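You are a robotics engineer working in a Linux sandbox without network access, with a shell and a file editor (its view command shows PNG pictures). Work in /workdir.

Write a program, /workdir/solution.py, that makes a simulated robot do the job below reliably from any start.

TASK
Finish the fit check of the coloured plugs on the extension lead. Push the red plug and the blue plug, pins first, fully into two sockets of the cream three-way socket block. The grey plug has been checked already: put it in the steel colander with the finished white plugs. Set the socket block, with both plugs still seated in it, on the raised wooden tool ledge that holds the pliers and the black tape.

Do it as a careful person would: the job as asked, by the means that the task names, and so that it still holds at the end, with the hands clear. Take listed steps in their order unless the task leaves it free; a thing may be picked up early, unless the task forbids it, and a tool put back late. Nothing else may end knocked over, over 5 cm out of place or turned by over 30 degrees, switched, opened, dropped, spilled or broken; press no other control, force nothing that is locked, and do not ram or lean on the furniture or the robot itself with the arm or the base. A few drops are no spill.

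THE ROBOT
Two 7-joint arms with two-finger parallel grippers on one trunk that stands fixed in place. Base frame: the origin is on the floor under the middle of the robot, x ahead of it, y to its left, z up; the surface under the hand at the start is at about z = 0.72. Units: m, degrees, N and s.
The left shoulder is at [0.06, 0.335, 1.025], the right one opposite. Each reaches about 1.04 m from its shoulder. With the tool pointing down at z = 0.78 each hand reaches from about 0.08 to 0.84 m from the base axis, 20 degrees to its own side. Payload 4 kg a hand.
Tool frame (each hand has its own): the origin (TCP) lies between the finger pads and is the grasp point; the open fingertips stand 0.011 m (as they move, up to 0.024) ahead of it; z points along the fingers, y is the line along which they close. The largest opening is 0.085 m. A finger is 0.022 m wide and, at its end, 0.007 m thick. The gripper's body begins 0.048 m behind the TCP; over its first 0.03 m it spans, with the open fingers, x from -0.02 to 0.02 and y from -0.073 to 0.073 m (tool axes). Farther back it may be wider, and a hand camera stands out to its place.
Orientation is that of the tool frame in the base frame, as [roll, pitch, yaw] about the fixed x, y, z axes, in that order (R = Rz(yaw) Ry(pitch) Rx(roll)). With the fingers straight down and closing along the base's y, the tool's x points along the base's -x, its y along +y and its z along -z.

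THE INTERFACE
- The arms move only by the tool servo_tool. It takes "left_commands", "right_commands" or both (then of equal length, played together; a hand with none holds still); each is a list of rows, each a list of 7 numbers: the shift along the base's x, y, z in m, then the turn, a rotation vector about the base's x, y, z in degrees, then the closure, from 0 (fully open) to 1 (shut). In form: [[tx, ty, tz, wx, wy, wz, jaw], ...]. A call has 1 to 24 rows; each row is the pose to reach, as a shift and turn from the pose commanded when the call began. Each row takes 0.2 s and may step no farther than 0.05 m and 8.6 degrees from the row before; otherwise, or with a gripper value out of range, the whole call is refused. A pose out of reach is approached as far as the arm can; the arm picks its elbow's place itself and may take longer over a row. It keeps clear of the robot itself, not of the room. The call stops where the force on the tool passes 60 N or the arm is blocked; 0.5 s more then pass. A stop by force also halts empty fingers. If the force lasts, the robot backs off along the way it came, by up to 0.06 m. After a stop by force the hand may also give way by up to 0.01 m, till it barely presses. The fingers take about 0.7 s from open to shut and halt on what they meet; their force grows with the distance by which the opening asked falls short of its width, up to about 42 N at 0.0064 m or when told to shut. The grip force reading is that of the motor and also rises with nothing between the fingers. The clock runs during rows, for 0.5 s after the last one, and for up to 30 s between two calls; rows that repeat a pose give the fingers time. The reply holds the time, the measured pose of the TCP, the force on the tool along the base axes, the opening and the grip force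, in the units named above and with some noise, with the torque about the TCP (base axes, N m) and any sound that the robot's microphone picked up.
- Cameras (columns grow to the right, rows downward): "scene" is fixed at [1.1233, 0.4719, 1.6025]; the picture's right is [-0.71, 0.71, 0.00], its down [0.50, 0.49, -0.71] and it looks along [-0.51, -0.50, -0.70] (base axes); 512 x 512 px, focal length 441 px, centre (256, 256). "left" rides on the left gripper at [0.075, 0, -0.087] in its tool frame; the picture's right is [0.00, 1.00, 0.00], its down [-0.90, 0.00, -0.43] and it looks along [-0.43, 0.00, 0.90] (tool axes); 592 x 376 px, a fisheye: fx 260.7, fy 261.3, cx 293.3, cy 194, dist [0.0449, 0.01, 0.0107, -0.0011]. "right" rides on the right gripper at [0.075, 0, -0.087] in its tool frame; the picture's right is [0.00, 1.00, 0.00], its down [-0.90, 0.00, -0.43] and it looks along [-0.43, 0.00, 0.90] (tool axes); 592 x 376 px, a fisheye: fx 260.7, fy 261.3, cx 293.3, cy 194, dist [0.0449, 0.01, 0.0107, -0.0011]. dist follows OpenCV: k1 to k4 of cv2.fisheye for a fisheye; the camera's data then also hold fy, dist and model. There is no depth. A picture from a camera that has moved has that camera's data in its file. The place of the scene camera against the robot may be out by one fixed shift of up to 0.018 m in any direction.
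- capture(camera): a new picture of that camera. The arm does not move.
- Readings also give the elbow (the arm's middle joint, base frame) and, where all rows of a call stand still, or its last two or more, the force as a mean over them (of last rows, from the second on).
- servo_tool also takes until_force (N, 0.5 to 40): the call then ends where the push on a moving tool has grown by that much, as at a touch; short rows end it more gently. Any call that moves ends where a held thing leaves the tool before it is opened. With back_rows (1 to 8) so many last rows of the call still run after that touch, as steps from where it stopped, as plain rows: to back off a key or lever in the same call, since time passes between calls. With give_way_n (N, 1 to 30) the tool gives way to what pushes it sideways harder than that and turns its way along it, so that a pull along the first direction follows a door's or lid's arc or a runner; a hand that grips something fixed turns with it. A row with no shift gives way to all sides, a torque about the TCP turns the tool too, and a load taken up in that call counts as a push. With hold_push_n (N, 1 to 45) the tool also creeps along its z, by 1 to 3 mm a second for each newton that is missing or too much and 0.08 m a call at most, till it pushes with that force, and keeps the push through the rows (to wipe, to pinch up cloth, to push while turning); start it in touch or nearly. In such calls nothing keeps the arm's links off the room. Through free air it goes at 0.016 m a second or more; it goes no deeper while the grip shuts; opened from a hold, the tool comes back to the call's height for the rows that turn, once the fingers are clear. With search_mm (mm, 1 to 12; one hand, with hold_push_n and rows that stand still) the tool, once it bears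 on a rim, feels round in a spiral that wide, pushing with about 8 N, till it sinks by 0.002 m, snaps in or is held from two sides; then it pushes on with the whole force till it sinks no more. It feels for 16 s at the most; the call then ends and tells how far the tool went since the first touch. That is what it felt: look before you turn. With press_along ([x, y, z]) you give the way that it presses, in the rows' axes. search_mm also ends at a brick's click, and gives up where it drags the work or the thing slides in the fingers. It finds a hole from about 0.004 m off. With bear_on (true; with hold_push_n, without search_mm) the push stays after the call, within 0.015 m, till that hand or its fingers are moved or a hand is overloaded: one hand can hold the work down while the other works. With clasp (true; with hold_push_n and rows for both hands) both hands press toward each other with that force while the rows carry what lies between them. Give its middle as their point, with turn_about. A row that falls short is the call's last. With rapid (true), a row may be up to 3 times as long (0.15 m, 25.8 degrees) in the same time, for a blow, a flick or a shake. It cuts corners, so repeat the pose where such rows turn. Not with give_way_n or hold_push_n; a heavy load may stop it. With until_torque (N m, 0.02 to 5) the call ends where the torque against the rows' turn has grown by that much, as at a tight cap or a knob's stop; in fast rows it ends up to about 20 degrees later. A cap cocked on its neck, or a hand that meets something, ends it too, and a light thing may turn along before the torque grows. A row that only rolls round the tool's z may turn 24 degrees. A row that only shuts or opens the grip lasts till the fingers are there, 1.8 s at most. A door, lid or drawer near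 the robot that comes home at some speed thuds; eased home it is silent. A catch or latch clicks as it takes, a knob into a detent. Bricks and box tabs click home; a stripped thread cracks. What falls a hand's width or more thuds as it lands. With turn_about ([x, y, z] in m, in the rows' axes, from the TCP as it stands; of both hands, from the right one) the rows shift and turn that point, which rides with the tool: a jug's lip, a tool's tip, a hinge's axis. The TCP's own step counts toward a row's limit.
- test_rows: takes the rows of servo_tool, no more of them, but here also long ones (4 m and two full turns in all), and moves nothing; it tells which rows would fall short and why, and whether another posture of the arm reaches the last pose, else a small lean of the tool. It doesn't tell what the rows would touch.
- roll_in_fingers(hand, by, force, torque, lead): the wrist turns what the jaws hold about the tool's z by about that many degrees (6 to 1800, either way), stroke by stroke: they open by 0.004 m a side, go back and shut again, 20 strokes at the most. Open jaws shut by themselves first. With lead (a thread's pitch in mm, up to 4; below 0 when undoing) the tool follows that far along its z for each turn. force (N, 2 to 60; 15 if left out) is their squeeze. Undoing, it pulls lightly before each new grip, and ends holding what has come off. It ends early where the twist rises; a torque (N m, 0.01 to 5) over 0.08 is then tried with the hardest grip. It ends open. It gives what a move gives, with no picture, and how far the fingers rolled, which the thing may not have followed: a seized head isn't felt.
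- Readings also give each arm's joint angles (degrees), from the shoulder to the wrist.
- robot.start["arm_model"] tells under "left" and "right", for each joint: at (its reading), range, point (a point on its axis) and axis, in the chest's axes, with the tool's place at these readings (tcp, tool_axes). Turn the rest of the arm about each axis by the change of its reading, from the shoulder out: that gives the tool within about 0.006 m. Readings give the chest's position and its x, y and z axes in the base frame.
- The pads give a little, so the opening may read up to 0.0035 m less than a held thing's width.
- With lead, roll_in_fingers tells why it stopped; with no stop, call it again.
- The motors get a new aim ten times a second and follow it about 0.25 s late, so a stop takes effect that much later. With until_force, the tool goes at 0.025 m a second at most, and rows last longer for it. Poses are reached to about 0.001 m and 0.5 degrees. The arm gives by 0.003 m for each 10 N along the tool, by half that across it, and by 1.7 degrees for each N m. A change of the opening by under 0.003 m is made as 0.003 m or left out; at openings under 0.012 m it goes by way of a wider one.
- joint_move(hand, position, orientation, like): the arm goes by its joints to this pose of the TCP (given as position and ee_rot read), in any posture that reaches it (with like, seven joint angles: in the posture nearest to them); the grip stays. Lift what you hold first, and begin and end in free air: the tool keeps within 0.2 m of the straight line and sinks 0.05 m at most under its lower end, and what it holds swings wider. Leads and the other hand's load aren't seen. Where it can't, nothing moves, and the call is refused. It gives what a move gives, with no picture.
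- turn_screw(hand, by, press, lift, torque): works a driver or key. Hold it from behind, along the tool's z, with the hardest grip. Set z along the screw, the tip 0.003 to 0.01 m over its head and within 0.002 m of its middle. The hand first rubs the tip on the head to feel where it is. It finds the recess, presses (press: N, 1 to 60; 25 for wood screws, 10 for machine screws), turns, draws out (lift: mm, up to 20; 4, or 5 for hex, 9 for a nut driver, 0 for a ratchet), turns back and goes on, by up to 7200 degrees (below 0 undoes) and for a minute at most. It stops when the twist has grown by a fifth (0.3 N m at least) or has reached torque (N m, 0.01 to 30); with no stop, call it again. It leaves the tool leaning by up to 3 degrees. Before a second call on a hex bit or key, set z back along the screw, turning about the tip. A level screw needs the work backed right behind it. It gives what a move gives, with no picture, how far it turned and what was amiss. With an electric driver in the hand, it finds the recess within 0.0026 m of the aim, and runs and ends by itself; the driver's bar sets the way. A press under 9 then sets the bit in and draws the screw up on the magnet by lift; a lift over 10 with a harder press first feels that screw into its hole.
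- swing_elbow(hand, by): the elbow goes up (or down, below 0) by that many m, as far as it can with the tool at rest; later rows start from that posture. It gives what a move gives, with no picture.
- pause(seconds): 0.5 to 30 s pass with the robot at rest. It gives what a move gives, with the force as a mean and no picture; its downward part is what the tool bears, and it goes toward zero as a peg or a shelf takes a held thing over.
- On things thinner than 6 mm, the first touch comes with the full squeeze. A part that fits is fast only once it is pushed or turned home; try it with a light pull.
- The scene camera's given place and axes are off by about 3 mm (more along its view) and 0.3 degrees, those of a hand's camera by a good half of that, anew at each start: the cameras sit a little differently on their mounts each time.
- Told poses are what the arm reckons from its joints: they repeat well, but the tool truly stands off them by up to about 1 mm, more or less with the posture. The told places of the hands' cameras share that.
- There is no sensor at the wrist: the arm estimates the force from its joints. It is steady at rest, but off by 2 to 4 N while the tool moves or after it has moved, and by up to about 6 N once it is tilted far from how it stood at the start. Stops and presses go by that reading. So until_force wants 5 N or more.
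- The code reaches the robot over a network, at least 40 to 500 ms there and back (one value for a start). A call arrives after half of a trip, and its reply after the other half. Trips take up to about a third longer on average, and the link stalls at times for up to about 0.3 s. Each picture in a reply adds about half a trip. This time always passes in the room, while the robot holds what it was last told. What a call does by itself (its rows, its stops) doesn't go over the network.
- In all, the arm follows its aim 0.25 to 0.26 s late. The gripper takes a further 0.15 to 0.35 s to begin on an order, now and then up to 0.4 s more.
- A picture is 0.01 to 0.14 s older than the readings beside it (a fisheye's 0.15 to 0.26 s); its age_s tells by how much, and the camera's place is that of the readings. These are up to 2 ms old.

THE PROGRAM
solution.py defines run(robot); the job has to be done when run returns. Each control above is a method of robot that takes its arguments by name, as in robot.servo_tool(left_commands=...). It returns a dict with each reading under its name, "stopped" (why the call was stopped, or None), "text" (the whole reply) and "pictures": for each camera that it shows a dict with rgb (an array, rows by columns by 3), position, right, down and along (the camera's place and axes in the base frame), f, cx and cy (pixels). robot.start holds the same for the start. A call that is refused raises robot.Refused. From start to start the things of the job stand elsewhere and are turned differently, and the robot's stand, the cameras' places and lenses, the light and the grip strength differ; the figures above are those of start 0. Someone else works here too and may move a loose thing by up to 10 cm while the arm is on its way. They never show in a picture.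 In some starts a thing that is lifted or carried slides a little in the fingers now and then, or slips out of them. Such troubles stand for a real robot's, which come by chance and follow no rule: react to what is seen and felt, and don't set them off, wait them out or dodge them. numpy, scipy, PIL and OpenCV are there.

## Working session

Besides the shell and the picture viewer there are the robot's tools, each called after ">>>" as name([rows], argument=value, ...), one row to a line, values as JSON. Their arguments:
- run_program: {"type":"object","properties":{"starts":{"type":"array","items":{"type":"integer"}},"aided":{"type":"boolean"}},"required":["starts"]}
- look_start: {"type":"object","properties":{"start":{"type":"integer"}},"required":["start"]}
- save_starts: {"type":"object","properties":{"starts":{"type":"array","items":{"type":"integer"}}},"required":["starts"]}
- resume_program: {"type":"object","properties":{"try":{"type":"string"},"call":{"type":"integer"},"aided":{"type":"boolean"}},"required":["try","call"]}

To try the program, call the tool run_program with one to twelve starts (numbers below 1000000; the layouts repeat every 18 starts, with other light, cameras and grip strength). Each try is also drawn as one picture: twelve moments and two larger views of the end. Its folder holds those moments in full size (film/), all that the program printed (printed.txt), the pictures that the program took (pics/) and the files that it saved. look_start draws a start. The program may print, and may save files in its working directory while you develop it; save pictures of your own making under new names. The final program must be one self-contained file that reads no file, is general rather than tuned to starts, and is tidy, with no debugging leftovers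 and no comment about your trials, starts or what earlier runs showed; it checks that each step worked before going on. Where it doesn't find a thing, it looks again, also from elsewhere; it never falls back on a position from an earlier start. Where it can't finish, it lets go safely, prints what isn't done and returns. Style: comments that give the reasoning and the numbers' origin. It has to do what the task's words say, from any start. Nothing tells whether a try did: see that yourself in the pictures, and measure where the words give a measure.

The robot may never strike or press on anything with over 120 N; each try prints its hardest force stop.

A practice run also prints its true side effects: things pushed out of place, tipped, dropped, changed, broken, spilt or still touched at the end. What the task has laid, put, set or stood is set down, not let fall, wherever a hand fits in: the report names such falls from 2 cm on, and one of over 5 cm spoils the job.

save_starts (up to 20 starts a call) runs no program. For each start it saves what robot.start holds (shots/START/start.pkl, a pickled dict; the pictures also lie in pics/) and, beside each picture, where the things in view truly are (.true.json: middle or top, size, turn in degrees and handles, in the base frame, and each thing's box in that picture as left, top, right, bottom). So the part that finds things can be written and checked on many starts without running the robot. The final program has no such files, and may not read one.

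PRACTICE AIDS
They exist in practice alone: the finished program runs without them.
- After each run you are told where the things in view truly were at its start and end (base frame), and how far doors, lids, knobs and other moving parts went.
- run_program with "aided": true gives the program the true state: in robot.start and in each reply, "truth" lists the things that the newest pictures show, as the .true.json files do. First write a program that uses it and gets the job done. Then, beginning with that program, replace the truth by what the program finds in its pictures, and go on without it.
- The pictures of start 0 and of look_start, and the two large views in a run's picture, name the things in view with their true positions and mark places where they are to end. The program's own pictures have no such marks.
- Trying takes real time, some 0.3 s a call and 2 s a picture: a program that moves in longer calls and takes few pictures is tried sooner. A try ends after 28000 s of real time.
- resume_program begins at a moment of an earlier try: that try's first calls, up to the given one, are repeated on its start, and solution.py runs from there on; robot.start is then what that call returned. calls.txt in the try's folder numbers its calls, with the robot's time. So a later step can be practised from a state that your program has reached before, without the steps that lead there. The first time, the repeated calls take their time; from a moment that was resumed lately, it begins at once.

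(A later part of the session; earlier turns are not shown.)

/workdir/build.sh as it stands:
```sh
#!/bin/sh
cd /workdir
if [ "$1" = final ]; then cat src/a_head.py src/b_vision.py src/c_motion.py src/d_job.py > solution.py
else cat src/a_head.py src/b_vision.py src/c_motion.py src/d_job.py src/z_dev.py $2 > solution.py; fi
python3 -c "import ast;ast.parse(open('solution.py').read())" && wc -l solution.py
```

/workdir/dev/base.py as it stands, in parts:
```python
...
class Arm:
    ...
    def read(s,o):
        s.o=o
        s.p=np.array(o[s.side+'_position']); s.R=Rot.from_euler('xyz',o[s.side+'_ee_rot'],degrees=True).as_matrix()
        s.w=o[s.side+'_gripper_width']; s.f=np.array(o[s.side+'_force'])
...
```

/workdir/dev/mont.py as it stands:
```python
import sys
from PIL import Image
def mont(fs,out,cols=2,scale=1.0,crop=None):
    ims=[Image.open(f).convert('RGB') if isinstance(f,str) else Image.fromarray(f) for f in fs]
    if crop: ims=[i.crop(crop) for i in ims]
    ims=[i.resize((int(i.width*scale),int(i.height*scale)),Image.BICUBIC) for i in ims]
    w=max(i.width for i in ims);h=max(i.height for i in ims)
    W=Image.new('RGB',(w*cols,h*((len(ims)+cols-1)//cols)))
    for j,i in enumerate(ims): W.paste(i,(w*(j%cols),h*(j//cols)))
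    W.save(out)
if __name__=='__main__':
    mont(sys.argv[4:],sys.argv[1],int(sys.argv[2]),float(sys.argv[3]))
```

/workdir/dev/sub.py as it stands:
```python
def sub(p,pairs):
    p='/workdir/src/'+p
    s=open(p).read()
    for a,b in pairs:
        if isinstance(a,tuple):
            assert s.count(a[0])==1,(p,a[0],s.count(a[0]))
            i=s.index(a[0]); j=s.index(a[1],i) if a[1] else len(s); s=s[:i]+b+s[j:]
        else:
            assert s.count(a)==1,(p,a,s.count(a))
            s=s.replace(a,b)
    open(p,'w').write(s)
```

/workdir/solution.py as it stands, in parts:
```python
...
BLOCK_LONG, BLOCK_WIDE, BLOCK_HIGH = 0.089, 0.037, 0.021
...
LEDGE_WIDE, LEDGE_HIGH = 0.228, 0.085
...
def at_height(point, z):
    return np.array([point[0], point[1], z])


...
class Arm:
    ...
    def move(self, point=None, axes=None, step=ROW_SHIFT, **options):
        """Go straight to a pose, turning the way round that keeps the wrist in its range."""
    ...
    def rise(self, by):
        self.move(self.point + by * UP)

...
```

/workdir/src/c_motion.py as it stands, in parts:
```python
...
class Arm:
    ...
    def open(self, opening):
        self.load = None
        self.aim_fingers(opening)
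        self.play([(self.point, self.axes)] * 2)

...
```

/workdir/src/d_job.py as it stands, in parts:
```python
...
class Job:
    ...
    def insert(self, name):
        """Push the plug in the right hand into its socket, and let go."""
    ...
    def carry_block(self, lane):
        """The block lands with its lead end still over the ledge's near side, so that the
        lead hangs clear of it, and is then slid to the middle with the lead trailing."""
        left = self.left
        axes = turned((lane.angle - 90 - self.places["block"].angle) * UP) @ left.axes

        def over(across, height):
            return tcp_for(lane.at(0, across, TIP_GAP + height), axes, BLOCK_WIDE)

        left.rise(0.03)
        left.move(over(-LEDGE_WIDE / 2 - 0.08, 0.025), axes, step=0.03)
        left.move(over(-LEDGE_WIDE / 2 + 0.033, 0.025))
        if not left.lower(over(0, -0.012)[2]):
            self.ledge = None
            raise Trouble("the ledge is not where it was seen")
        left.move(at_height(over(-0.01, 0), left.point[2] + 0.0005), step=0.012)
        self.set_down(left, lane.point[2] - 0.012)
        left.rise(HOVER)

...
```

>>> run_program(starts=[107366,650396,501147,70090,975751,667392,146405,263703,744277])

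```text
start 107366: the program ran to its end; ended at 219 s after 124 calls; force stops 0; side effects: none; picture: runs/026_start107366/film.png
truly, at the start (base frame, m): red plug middle [0.55, 0.025, 0.727], turned -90.0 degrees; three-way socket block middle [0.583, -0.186, 0.73], turned 168.0 degrees; blue plug middle [0.55, -0.075, 0.727], turned -90.0 degrees; grey plug middle [0.6, -0.3, 0.727], turned -90.0 degrees; steel colander middle [0.825, -0.194, 0.763], turned -117.0 degrees; tool ledge top [0.65, 0.275, 0.805], turned -90.0 degrees; pliers handle middle [0.647, 0.244, 0.81], turned to 0.0 degrees (shut 0.0, open 36.0); steel pliers middle [0.652, 0.232, 0.809], turned -90.0 degrees; insulating tape roll middle [0.714, 0.271, 0.814], turned -70.0 degrees; black screwdriver middle [0.666, 0.32, 0.814], turned 95.0 degrees; extension cord middle [0.516, 0.09, 0.674]; glass cup middle [0.766, 0.239, 0.839], turned -90.0 degrees
truly, at the end (base frame, m): red plug middle [0.56, 0.244, 0.836], turned 0.0 degrees; three-way socket block middle [0.561, 0.272, 0.815], turned 0.0 degrees; blue plug middle [0.56, 0.3, 0.836], turned 0.0 degrees; grey plug middle [0.809, -0.192, 0.741], turned -95.0 degrees; steel colander middle [0.825, -0.194, 0.763], turned -117.0 degrees; tool ledge top [0.65, 0.275, 0.805], turned -90.0 degrees; black screwdriver middle [0.666, 0.32, 0.814], turned 95.0 degrees; green plug middle [0.58, -0.45, 0.727], turned -90.0 degrees; pliers handle middle [0.647, 0.244, 0.81], turned to 0.0 degrees (shut 0.0, open 36.0); steel pliers middle [0.652, 0.232, 0.809], turned -90.0 degrees; insulating tape roll middle [0.714, 0.271, 0.814], turned -70.0 degrees; orange tester screwdriver middle [0.71, -0.484, 0.726],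 turned 0.0 degrees; glass cup middle [0.766, 0.239, 0.839], turned -90.0 degrees; extension cord middle [0.51, 0.12, 0.684]
truly, parts that move: pliers handle turns from 0 (shut) to 36 (open) degrees: 0 at the start, 0 to 0 on the way, 0 at the end; right box flap turns from 0 (shut) to 212 (open) degrees: 212 at the start, 212 to 212 on the way, 212 at the end; left box flap turns from 0 (shut) to 204 (open) degrees: 204 at the start, 204 to 204 on the way, 204 at the end
all done

start 650396: the program ran to its end; ended at 341 s after 189 calls; force stops 0; side effects: none; picture: runs/026_start650396/film.png
truly, at the start (base frame, m): red plug middle [0.55, 0.075, 0.727], turned -90.0 degrees; three-way socket block middle [0.594, 0.026, 0.73], turned -92.0 degrees; blue plug middle [0.55, -0.025, 0.727], turned -90.0 degrees; grey plug middle [0.6, -0.25, 0.727], turned -90.0 degrees; steel colander middle [0.825, -0.144, 0.763], turned -117.0 degrees; tool ledge top [0.65, 0.325, 0.805], turned -90.0 degrees; pliers handle middle [0.647, 0.294, 0.81], turned to 0.0 degrees (shut 0.0, open 36.0); steel pliers middle [0.652, 0.282, 0.809], turned -90.0 degrees; extension cord middle [0.538, 0.096, 0.698]; insulating tape roll middle [0.714, 0.321, 0.814], turned -70.0 degrees; black screwdriver middle [0.666, 0.37, 0.814], turned 95.0 degrees; glass cup middle [0.766, 0.289, 0.839], turned -90.0 degrees
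truly, at the end (base frame, m): red plug middle [0.555, 0.294, 0.836], turned 0.0 degrees; three-way socket block middle [0.555, 0.322, 0.815], turned 0.0 degrees; blue plug middle [0.555, 0.35, 0.836], turned 0.0 degrees; grey plug middle [0.81, -0.146, 0.744], turned -96.0 degrees; steel colander middle [0.825, -0.144, 0.763], turned -117.0 degrees; tool ledge top [0.65, 0.325, 0.805], turned -90.0 degrees; pliers handle middle [0.647, 0.294, 0.81], turned to 0.0 degrees (shut 0.0, open 36.0); black screwdriver middle [0.666, 0.37, 0.814], turned 95.0 degrees; steel pliers middle [0.652, 0.282, 0.809], turned -90.0 degrees; green plug middle [0.58, -0.4, 0.727], turned -90.0 degrees; insulating tape roll middle [0.714, 0.321, 0.814], turned -70.0 degrees; glass cup middle [0.766, 0.289, 0.839], turned -90.0 degrees; orange tester screwdriver middle [0.71, -0.434, 0.726], turned 0.0 degrees; extension cord middle [0.551, 0.139, 0.729]
truly, parts that move: pliers handle turns from 0 (shut) to 36 (open) degrees: 0 at the start, 0 to 0 on the way, 0 at the end; right box flap turns from 0 (shut) to 212 (open) degrees: 212 at the start, 212 to 212 on the way, 212 at the end; left box flap turns from 0 (shut) to 204 (open) degrees: 204 at the start, 204 to 204 on the way, 204 at the end
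trying to set the socket block on the ledge: a held thing slipped out near the left hand
trying to set the socket block on the ledge: a held thing slipped out near the left hand
all done

start 501147: the program ran to its end; ended at 221 s after 125 calls; force stops 0; side effects: none; picture: runs/026_start501147/film.png
truly, at the start (base frame, m): red plug middle [0.45, 0.025, 0.727], turned -90.0 degrees; three-way socket block middle [0.488, -0.199, 0.73], turned -177.0 degrees; blue plug middle [0.45, -0.075, 0.727], turned -90.0 degrees; grey plug middle [0.5, -0.3, 0.727], turned -90.0 degrees; steel colander middle [0.725, -0.194, 0.763], turned -117.0 degrees; tool ledge top [0.55, 0.275, 0.805], turned -90.0 degrees; pliers handle middle [0.547, 0.244, 0.81], turned to 0.0 degrees (shut 0.0, open 36.0); steel pliers middle [0.552, 0.232, 0.809], turned -90.0 degrees; insulating tape roll middle [0.614, 0.271, 0.814], turned -70.0 degrees; glass cup middle [0.666, 0.239, 0.839], turned -90.0 degrees; black screwdriver middle [0.566, 0.32, 0.814], turned 95.0 degrees; white plug middle [0.672, -0.171, 0.74], turned 161.0 degrees; green plug middle [0.48, -0.45, 0.727], turned -90.0 degrees; white plug middle [0.697, -0.25, 0.737], turned 85.0 degrees; white plug middle [0.678, -0.209, 0.733], turned -151.0 degrees; plug cover middle [0.633, 0.07, 0.731], turned 48.0 degrees
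truly, at the end (base frame, m): red plug middle [0.455, 0.25, 0.836], turned -4.0 degrees; three-way socket block middle [0.457, 0.278, 0.815], turned -4.0 degrees; blue plug middle [0.459, 0.306, 0.836], turned -4.0 degrees; grey plug middle [0.712, -0.198, 0.744], turned -90.0 degrees; steel colander middle [0.725, -0.194, 0.763], turned -117.0 degrees; tool ledge top [0.55, 0.275, 0.805], turned -90.0 degrees; black screwdriver middle [0.566, 0.32, 0.814], turned 95.0 degrees; pliers handle middle [0.547, 0.244, 0.81], turned to 0.0 degrees (shut 0.0, open 36.0); green plug middle [0.48, -0.45, 0.727], turned -90.0 degrees; steel pliers middle [0.552, 0.232, 0.809], turned -90.0 degrees; insulating tape roll middle [0.614, 0.271, 0.814], turned -70.0 degrees; glass cup middle [0.666, 0.239, 0.839], turned -90.0 degrees; orange tester screwdriver middle [0.61, -0.484, 0.726], turned 0.0 degrees; white plug middle [0.697, -0.25, 0.737], turned 85.0 degrees; extension cord middle [0.41, 0.111, 0.685]
truly, parts that move: pliers handle turns from 0 (shut) to 36 (open) degrees: 0 at the start, 0 to 0 on the way, 0 at the end; right box flap turns from 0 (shut) to 212 (open) degrees: 212 at the start, 212 to 212 on the way, 212 at the end; left box flap turns from 0 (shut) to 204 (open) degrees: 204 at the start, 204 to 204 on the way, 204 at the end
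all done

start 70090: the program ran to its end; ended at 216 s after 124 calls; force stops 0; side effects: none; picture: runs/026_start70090/film.png
truly, at the start (base frame, m): red plug middle [0.45, -0.025, 0.727], turned -90.0 degrees; three-way socket block middle [0.429, -0.209, 0.73], turned 34.0 degrees; blue plug middle [0.45, -0.125, 0.727], turned -90.0 degrees; grey plug middle [0.5, -0.35, 0.727], turned -90.0 degrees; steel colander middle [0.725, -0.244, 0.763], turned -117.0 degrees; tool ledge top [0.55, 0.225, 0.805], turned -90.0 degrees; pliers handle middle [0.547, 0.194, 0.81], turned to 0.0 degrees (shut 0.0, open 36.0); steel pliers middle [0.552, 0.182, 0.809], turned -90.0 degrees; insulating tape roll middle [0.614, 0.221, 0.814], turned -70.0 degrees; black screwdriver middle [0.566, 0.27, 0.814], turned 95.0 degrees; glass cup middle [0.666, 0.189, 0.839], turned -90.0 degrees; green plug middle [0.48, -0.5, 0.727], turned -90.0 degrees; orange tester screwdriver middle [0.61, -0.534, 0.726], turned 0.0 degrees; white plug middle [0.697, -0.3, 0.737], turned 85.0 degrees; white plug middle [0.678, -0.259, 0.733], turned -151.0 degrees; extension cord middle [0.422, -0.007, 0.692]
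truly, at the end (base frame, m): red plug middle [0.459, 0.199, 0.836], turned 180.0 degrees; three-way socket block middle [0.458, 0.227, 0.815], turned 0.0 degrees; blue plug middle [0.459, 0.255, 0.836], turned 180.0 degrees; grey plug middle [0.712, -0.247, 0.743], turned -42.0 degrees; steel colander middle [0.725, -0.244, 0.763], turned -117.0 degrees; tool ledge top [0.55, 0.225, 0.805], turned -90.0 degrees; black screwdriver middle [0.566, 0.27, 0.814], turned 95.0 degrees; green plug middle [0.48, -0.5, 0.727], turned -90.0 degrees; pliers handle middle [0.547, 0.194, 0.81], turned to 0.0 degrees (shut 0.0, open 36.0); insulating tape roll middle [0.614, 0.221, 0.814], turned -70.0 degrees; steel pliers middle [0.552, 0.182, 0.809], turned -90.0 degrees; orange tester screwdriver middle [0.61, -0.534, 0.726], turned 0.0 degrees; glass cup middle [0.666, 0.189, 0.839], turned -90.0 degrees; white plug middle [0.697, -0.3, 0.737], turned 85.0 degrees; white plug middle [0.678, -0.259, 0.733], turned -151.0 degrees; white plug middle [0.672, -0.221, 0.74], turned 161.0 degrees
truly, parts that move: pliers handle turns from 0 (shut) to 36 (open) degrees: 0 at the start, 0 to 0 on the way, 0 at the end; right box flap turns from 0 (shut) to 212 (open) degrees: 212 at the start, 212 to 212 on the way, 212 at the end; left box flap turns from 0 (shut) to 204 (open) degrees: 204 at the start, 204 to 204 on the way, 204 at the end
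all done

start 975751: the program ran to its end; ended at 270 s after 140 calls; force stops 0; side effects: none; picture: runs/026_start975751/film.png
truly, at the start (base frame, m): red plug middle [0.5, 0.075, 0.727], turned -90.0 degrees; three-way socket block middle [0.536, -0.134, 0.73], turned 44.0 degrees; blue plug middle [0.5, -0.025, 0.727], turned -90.0 degrees; grey plug middle [0.55, -0.25, 0.727], turned -90.0 degrees; steel colander middle [0.775, -0.144, 0.763], turned -117.0 degrees; tool ledge top [0.6, 0.325, 0.805], turned -90.0 degrees; pliers handle middle [0.597, 0.294, 0.81], turned to 0.0 degrees (shut 0.0, open 36.0); steel pliers middle [0.602, 0.282, 0.809], turned -90.0 degrees; insulating tape roll middle [0.664, 0.321, 0.814], turned -70.0 degrees; black screwdriver middle [0.616, 0.37, 0.814], turned 95.0 degrees; glass cup middle [0.716, 0.289, 0.839], turned -90.0 degrees; extension cord middle [0.486, 0.082, 0.697]; plug cover middle [0.683, 0.12, 0.731], turned 48.0 degrees; green plug middle [0.53, -0.4, 0.727], turned -90.0 degrees; lead plug middle [0.683, 0.12, 0.724], turned 48.0 degrees; white plug middle [0.737, 0.12, 0.761], turned 172.0 degrees
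truly, at the end (base frame, m): red plug middle [0.505, 0.296, 0.836], turned -178.0 degrees; three-way socket block middle [0.504, 0.324, 0.815], turned 2.0 degrees; blue plug middle [0.504, 0.352, 0.836], turned -178.0 degrees; grey plug middle [0.762, -0.145, 0.743], turned -95.0 degrees; steel colander middle [0.775, -0.144, 0.763], turned -117.0 degrees; tool ledge top [0.6, 0.325, 0.805], turned -90.0 degrees; black screwdriver middle [0.616, 0.37, 0.814], turned 95.0 degrees; pliers handle middle [0.597, 0.294, 0.81], turned to 0.0 degrees (shut 0.0, open 36.0); steel pliers middle [0.602, 0.282, 0.809], turned -90.0 degrees; insulating tape roll middle [0.664, 0.321, 0.814], turned -70.0 degrees; green plug middle [0.53, -0.4, 0.727], turned -90.0 degrees; glass cup middle [0.716, 0.289, 0.839], turned -90.0 degrees; orange tester screwdriver middle [0.66, -0.434, 0.726], turned 0.0 degrees; extension cord middle [0.482, 0.142, 0.71]
truly, parts that move: pliers handle turns from 0 (shut) to 36 (open) degrees: 0 at the start, 0 to 0 on the way, 0 at the end; right box flap turns from 0 (shut) to 212 (open) degrees: 212 at the start, 212 to 212 on the way, 212 at the end; left box flap turns from 0 (shut) to 204 (open) degrees: 204 at the start, 204 to 204 on the way, 204 at the end
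trying to set the socket block on the ledge: a held thing slipped out near the left hand
all done

start 667392: the program ran to its end; ended at 299 s after 142 calls; force stops 0; side effects: none; picture: runs/026_start667392/film.png
truly, at the start (base frame, m): red plug middle [0.55, 0.025, 0.727], turned -90.0 degrees; three-way socket block middle [0.605, -0.204, 0.73], turned -150.0 degrees; blue plug middle [0.55, -0.075, 0.727], turned -90.0 degrees; grey plug middle [0.6, -0.3, 0.727], turned -90.0 degrees; steel colander middle [0.825, -0.194, 0.763], turned -117.0 degrees; tool ledge top [0.65, 0.275, 0.805], turned -90.0 degrees; pliers handle middle [0.647, 0.244, 0.81], turned to 0.0 degrees (shut 0.0, open 36.0); steel pliers middle [0.652, 0.232, 0.809], turned -90.0 degrees; insulating tape roll middle [0.714, 0.271, 0.814], turned -70.0 degrees; black screwdriver middle [0.666, 0.32, 0.814], turned 95.0 degrees; glass cup middle [0.766, 0.239, 0.839], turned -90.0 degrees; extension cord middle [0.516, 0.072, 0.678]; plug cover middle [0.733, 0.07, 0.731], turned 48.0 degrees; lead plug middle [0.733, 0.07, 0.724], turned 48.0 degrees; white plug middle [0.787, 0.07, 0.761], turned 172.0 degrees; green plug middle [0.58, -0.45, 0.727], turned -90.0 degrees
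truly, at the end (base frame, m): red plug middle [0.558, 0.244, 0.836], turned 0.0 degrees; three-way socket block middle [0.559, 0.272, 0.815], turned 0.0 degrees; blue plug middle [0.558, 0.3, 0.836], turned 0.0 degrees; grey plug middle [0.808, -0.193, 0.741], turned -92.0 degrees; steel colander middle [0.825, -0.194, 0.763], turned -117.0 degrees; tool ledge top [0.65, 0.275, 0.805], turned -90.0 degrees; black screwdriver middle [0.666, 0.32, 0.814], turned 95.0 degrees; green plug middle [0.58, -0.45, 0.727], turned -90.0 degrees; pliers handle middle [0.647, 0.244, 0.81], turned to 0.0 degrees (shut 0.0, open 36.0); steel pliers middle [0.652, 0.232, 0.809], turned -90.0 degrees; insulating tape roll middle [0.714, 0.271, 0.814], turned -70.0 degrees; orange tester screwdriver middle [0.71, -0.484, 0.726], turned 0.0 degrees; glass cup middle [0.766, 0.239, 0.839], turned -90.0 degrees; extension cord middle [0.51, 0.103, 0.686]
truly, parts that move: pliers handle turns from 0 (shut) to 36 (open) degrees: 0 at the start, 0 to 0 on the way, 0 at the end; right box flap turns from 0 (shut) to 212 (open) degrees: 212 at the start, 212 to 212 on the way, 212 at the end; left box flap turns from 0 (shut) to 204 (open) degrees: 204 at the start, 204 to 204 on the way, 204 at the end
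trying to set the socket block on the ledge: a held thing slipped out near the left hand
all done

start 146405: the program ran to its end; ended at 219 s after 126 calls; force stops 0; side effects: none; picture: runs/026_start146405/film.png
truly, at the start (base frame, m): red plug middle [0.55, 0.075, 0.727], turned -90.0 degrees; three-way socket block middle [0.496, -0.104, 0.73], turned 51.0 degrees; blue plug middle [0.55, -0.025, 0.727], turned -90.0 degrees; grey plug middle [0.6, -0.25, 0.727], turned -90.0 degrees; steel colander middle [0.825, -0.144, 0.763], turned -117.0 degrees; tool ledge top [0.65, 0.325, 0.805], turned -90.0 degrees; pliers handle middle [0.647, 0.294, 0.81], turned to 0.0 degrees (shut 0.0, open 36.0); steel pliers middle [0.652, 0.282, 0.809], turned -90.0 degrees; extension cord middle [0.518, 0.101, 0.689]; insulating tape roll middle [0.714, 0.321, 0.814], turned -70.0 degrees; black screwdriver middle [0.666, 0.37, 0.814], turned 95.0 degrees; green plug middle [0.58, -0.4, 0.727], turned -90.0 degrees; glass cup middle [0.766, 0.289, 0.839], turned -90.0 degrees
truly, at the end (base frame, m): red plug middle [0.556, 0.294, 0.836], turned -179.0 degrees; three-way socket block middle [0.555, 0.322, 0.815], turned 1.0 degrees; blue plug middle [0.555, 0.35, 0.836], turned -179.0 degrees; grey plug middle [0.811, -0.149, 0.744], turned -90.0 degrees; steel colander middle [0.825, -0.144, 0.763], turned -117.0 degrees; tool ledge top [0.65, 0.325, 0.805], turned -90.0 degrees; pliers handle middle [0.647, 0.294, 0.81], turned to 0.0 degrees (shut 0.0, open 36.0); black screwdriver middle [0.666, 0.37, 0.814], turned 95.0 degrees; steel pliers middle [0.652, 0.282, 0.809], turned -90.0 degrees; green plug middle [0.58, -0.4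, 0.727], turned -90.0 degrees; insulating tape roll middle [0.714, 0.321, 0.814], turned -70.0 degrees; glass cup middle [0.766, 0.289, 0.839], turned -90.0 degrees; orange tester screwdriver middle [0.71, -0.434, 0.726], turned 0.0 degrees; extension cord middle [0.525, 0.149, 0.7]
truly, parts that move: pliers handle turns from 0 (shut) to 36 (open) degrees: 0 at the start, 0 to 0 on the way, 0 at the end; right box flap turns from 0 (shut) to 212 (open) degrees: 212 at the start, 212 to 212 on the way, 212 at the end; left box flap turns from 0 (shut) to 204 (open) degrees: 204 at the start, 204 to 204 on the way, 204 at the end
all done

start 263703: the program ran to its end; ended at 239 s after 123 calls; force stops 0; side effects: none; picture: runs/026_start263703/film.png
truly, at the start (base frame, m): red plug middle [0.55, 0.025, 0.727], turned -90.0 degrees; three-way socket block middle [0.588, -0.166, 0.73], turned -9.0 degrees; blue plug middle [0.55, -0.075, 0.727], turned -90.0 degrees; grey plug middle [0.6, -0.3, 0.727], turned -90.0 degrees; steel colander middle [0.825, -0.194, 0.763], turned -117.0 degrees; tool ledge top [0.65, 0.275, 0.805], turned -90.0 degrees; green plug middle [0.58, -0.45, 0.727], turned -90.0 degrees; pliers handle middle [0.647, 0.244, 0.81], turned to 0.0 degrees (shut 0.0, open 36.0); steel pliers middle [0.652, 0.232, 0.809], turned -90.0 degrees; orange tester screwdriver middle [0.71, -0.484, 0.726], turned 0.0 degrees; insulating tape roll middle [0.714, 0.271, 0.814], turned -70.0 degrees; black screwdriver middle [0.666, 0.32, 0.814], turned 95.0 degrees; glass cup middle [0.766, 0.239, 0.839], turned -90.0 degrees; white plug middle [0.797, -0.25, 0.737], turned 85.0 degrees; white plug middle [0.778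, -0.209, 0.733], turned -151.0 degrees; white plug middle [0.772, -0.171, 0.74], turned 161.0 degrees
truly, at the end (base frame, m): red plug middle [0.56, 0.245, 0.836], turned 179.0 degrees; three-way socket block middle [0.56, 0.273, 0.815], turned -1.0 degrees; blue plug middle [0.561, 0.301, 0.836], turned 179.0 degrees; grey plug middle [0.805, -0.195, 0.74], turned -95.0 degrees; steel colander middle [0.825, -0.194, 0.763], turned -117.0 degrees; tool ledge top [0.65, 0.275, 0.805], turned -90.0 degrees; black screwdriver middle [0.666, 0.32, 0.814], turned 95.0 degrees; green plug middle [0.58, -0.45, 0.727], turned -90.0 degrees; pliers handle middle [0.647, 0.244, 0.81], turned to 0.0 degrees (shut 0.0, open 36.0); steel pliers middle [0.652, 0.232, 0.809], turned -90.0 degrees; insulating tape roll middle [0.714, 0.271, 0.814], turned -70.0 degrees; orange tester screwdriver middle [0.71, -0.484, 0.726], turned 0.0 degrees; glass cup middle [0.766, 0.239, 0.839], turned -90.0 degrees
truly, parts that move: pliers handle turns from 0 (shut) to 36 (open) degrees: 0 at the start, 0 to 0 on the way, 0 at the end; right box flap turns from 0 (shut) to 212 (open) degrees: 212 at the start, 212 to 212 on the way, 212 at the end; left box flap turns from 0 (shut) to 204 (open) degrees: 204 at the start, 204 to 204 on the way, 204 at the end
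all done

start 744277: the program ran to its end; ended at 231 s after 126 calls; force stops 0; side effects: none; picture: runs/026_start744277/film.png
truly, at the start (base frame, m): red plug middle [0.45, 0.025, 0.727], turned -90.0 degrees; three-way socket block middle [0.522, -0.196, 0.73], turned -167.0 degrees; blue plug middle [0.45, -0.075, 0.727], turned -90.0 degrees; grey plug middle [0.5, -0.3, 0.727], turned -90.0 degrees; steel colander middle [0.725, -0.194, 0.763], turned -117.0 degrees; tool ledge top [0.55, 0.275, 0.805], turned -90.0 degrees; steel pliers middle [0.552, 0.232, 0.809], turned -90.0 degrees; pliers handle middle [0.547, 0.244, 0.81], turned to 0.0 degrees (shut 0.0, open 36.0); insulating tape roll middle [0.614, 0.271, 0.814], turned -70.0 degrees; glass cup middle [0.666, 0.239, 0.839], turned -90.0 degrees; black screwdriver middle [0.566, 0.32, 0.814], turned 95.0 degrees; plug cover middle [0.633, 0.07, 0.731], turned 48.0 degrees; extension cord middle [0.418, 0.08, 0.675]; lead plug middle [0.633, 0.07, 0.724], turned 48.0 degrees; white plug middle [0.687, 0.07, 0.761], turned 172.0 degrees; white plug middle [0.689, 0.026, 0.746], turned 1.0 degrees
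truly, at the end (base frame, m): red plug middle [0.458, 0.247, 0.836], turned 1.0 degrees; three-way socket block middle [0.458, 0.275, 0.815], turned 1.0 degrees; blue plug middle [0.457, 0.303, 0.836], turned 1.0 degrees; grey plug middle [0.71, -0.192, 0.741], turned -96.0 degrees; steel colander middle [0.725, -0.194, 0.763], turned -117.0 degrees; tool ledge top [0.55, 0.275, 0.805], turned -90.0 degrees; black screwdriver middle [0.566, 0.32, 0.814], turned 95.0 degrees; pliers handle middle [0.547, 0.244, 0.81], turned to 0.0 degrees (shut 0.0, open 36.0); green plug middle [0.48, -0.45, 0.727], turned -90.0 degrees; steel pliers middle [0.552, 0.232, 0.809], turned -90.0 degrees; insulating tape roll middle [0.614, 0.271, 0.814], turned -70.0 degrees; glass cup middle [0.666, 0.239, 0.839], turned -90.0 degrees; orange tester screwdriver middle [0.61, -0.484, 0.726], turned 0.0 degrees; white plug middle [0.697, -0.25, 0.737], turned 85.0 degrees; extension cord middle [0.41, 0.111, 0.685]
truly, parts that move: pliers handle turns from 0 (shut) to 36 (open) degrees: 0 at the start, 0 to 0 on the way, 0 at the end; right box flap turns from 0 (shut) to 212 (open) degrees: 212 at the start, 212 to 212 on the way, 212 at the end; left box flap turns from 0 (shut) to 204 (open) degrees: 204 at the start, 204 to 204 on the way, 204 at the end
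all done
```

```bash
cd /workdir && for r in 650396 975751 667392; do echo $r; ls runs/026_start$r/pics | grep png | tail -14 | xargs; tail -62 runs/026_start$r/calls.txt | awk '{printf "%s:%s:%s ", $1,$2,substr($4,1,1)} END{print ""}'; done; ls runs/026_start650396
```

```text
650396
145_right.png 151_right.png 157_right.png 161_left.png 164_left.png 167_right.png 172_left.png 182_left.png 185_right.png 190_left.png 201_left.png 204_right.png 209_left.png 223_left.png
128:228.8:s 129:228.9:c 130:230.1:s 131:233.7:j 132:236.2:s 133:236.3:c 134:238.1:s 135:238.2:c 136:240.8:j 137:243.0:s 138:243.0:c 139:247.4:j 140:250.6:s 141:251.7:s 142:251.7:c 143:253.8:s 144:255.6:s 145:257.6:s 146:258.4:s 147:260.0:s 148:262.3:s 149:265.6:j 150:268.1:s 151:268.2:c 152:271.7:j 153:274.0:s 154:274.1:c 155:278.6:j 156:282.5:s 157:284.2:s 158:284.3:c 159:286.2:s 160:288.0:s 161:290.1:s 162:290.8:s 163:291.6:s 164:293.6:s 165:295.1:s 166:298.3:j 167:300.1:s 168:300.1:c 169:303.1:j 170:306.0:s 171:306.0:c 172:311.3:j 173:314.8:s 174:315.7:s 175:315.8:c 176:317.7:s 177:319.5:s 178:321.1:s 179:322.0:s 180:325.0:s 181:326.1:s 182:329.2:s 183:331.0:s 184:332.2:s 185:333.6:s 186:334.6:s 187:337.5:s 188:337.6:c 189:340.6:j 
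975751
093_right.png 104_right.png 107_right.png 110_right.png 117_right.png 123_right.png 128_left.png 130_left.png 133_right.png 138_left.png 149_left.png 152_right.png 157_left.png 172_left.png
79:146.9:s 80:149.4:s 81:149.7:c 82:151.8:s 83:152.1:c 84:156.1:s 85:157.3:s 86:157.6:c 87:159.2:s 88:161.2:s 89:163.0:s 90:164.6:s 91:166.7:s 92:166.9:c 93:168.5:s 94:172.5:s 95:174.1:s 96:175.7:s 97:175.9:c 98:177.5:s 99:180.6:j 100:182.6:s 101:182.9:c 102:185.0:s 103:185.2:c 104:188.1:j 105:191.2:s 106:191.5:c 107:196.8:j 108:200.6:s 109:201.8:s 110:202.1:c 111:204.5:s 112:206.5:s 113:208.5:s 114:209.8:s 115:211.4:s 116:213.1:s 117:221.3:j 118:223.3:s 119:223.6:c 120:226.3:j 121:229.5:s 122:229.8:c 123:235.2:j 124:239.2:s 125:240.6:s 126:240.8:c 127:243.9:s 128:246.1:s 129:248.8:s 130:249.9:s 131:252.7:s 132:254.1:s 133:256.6:s 134:258.6:s 135:260.1:s 136:261.7:s 137:262.9:s 138:266.1:s 139:266.4:c 140:269.5:j 
667392
093_right.png 104_right.png 107_right.png 110_right.png 117_right.png 123_right.png 128_left.png 130_left.png 133_right.png 138_left.png 150_left.png 153_right.png 158_left.png 174_left.png
81:163.7:c 82:165.8:s 83:166.2:c 84:170.7:s 85:172.0:s 86:172.3:c 87:174.0:s 88:176.1:s 89:178.2:s 90:180.1:s 91:182.1:s 92:182.5:c 93:184.3:s 94:188.3:s 95:190.0:s 96:191.7:s 97:192.1:c 98:193.8:s 99:197.2:j 100:199.3:s 101:199.7:c 102:201.7:s 103:202.1:c 104:205.0:j 105:208.2:s 106:208.6:c 107:214.1:j 108:218.4:s 109:219.7:s 110:220.1:c 111:222.7:s 112:224.8:s 113:226.8:s 114:227.9:s 115:229.7:s 116:231.4:s 117:233.1:s 118:241.9:j 119:243.9:s 120:244.3:c 121:247.4:j 122:249.8:s 123:250.2:c 124:254.9:j 125:259.8:s 126:261.8:s 127:262.2:c 128:264.6:s 129:266.7:s 130:268.6:s 131:269.8:s 132:274.9:s 133:276.4:s 134:279.4:s 135:281.4:s 136:282.9:s 137:284.4:s 138:285.8:s 139:291.5:s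 140:294.8:s 141:295.2:c 142:298.6:j 
calls.txt
film
film.png
pics
printed.txt
solution.py
```

```bash
cd /workdir && python3 - <<'EOF'
import sys; sys.path.insert(0,'dev')
from mont import mont
from PIL import Image; import numpy as np
L=[('650396','182'),('650396','201'),('975751','149'),('667392','150')]
mont([np.array(Image.open(f'runs/026_start{r}/pics/{p}_left.png').convert('RGB'))[:250,40:480] for r,p in L],'/tmp/m.png',2,1.3)
EOF
```

```text
(no output)
```

View /tmp/m.png

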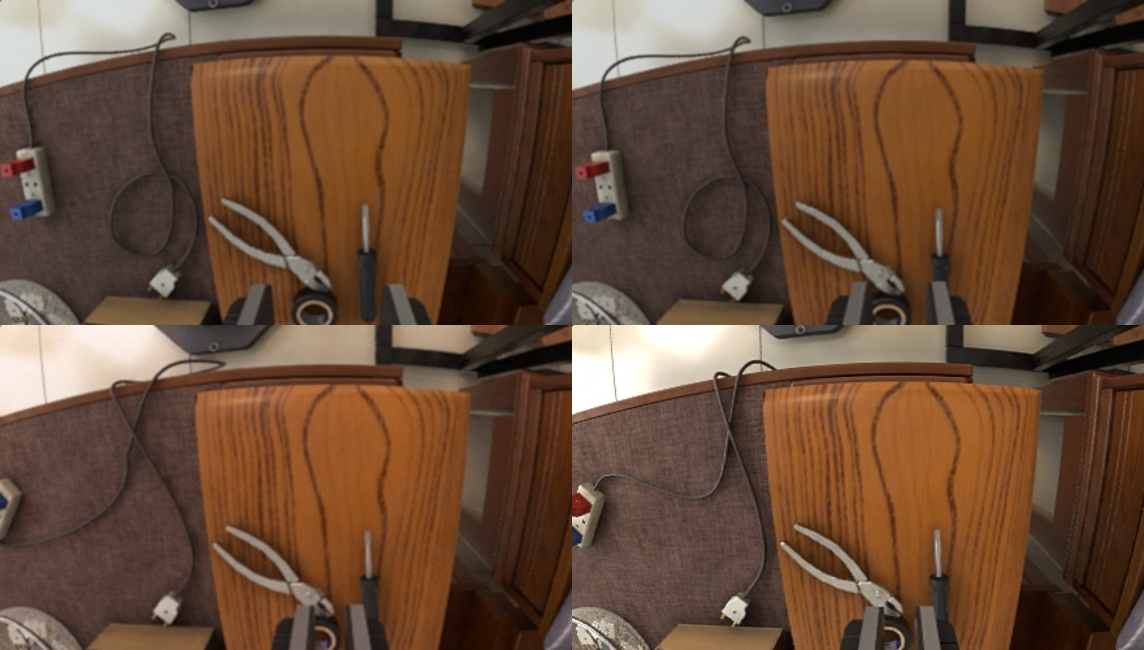

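```bash
cd /workdir && cp solution.py dev/final_v1.py && cat > /tmp/e.py <<'EOF'
exec(open('/workdir/dev/sub.py').read())
sub('d_job.py',[
("""        left.rise(0.03)
        left.move(over(-LEDGE_WIDE / 2 - 0.08, 0.025), axes, step=0.03)
""","""        # It is top-heavy with its plugs, so it is carried low till it is beside the ledge.
        beside = over(-LEDGE_WIDE / 2 - BLOCK_LONG, 0.025)
        left.rise(0.025)
        left.move(at_height(beside, left.point[2]), axes, step=0.03)
        left.move(beside)
"""),
])
EOF
python3 /tmp/e.py; ./build.sh dev
```

```text
1364 solution.py
```

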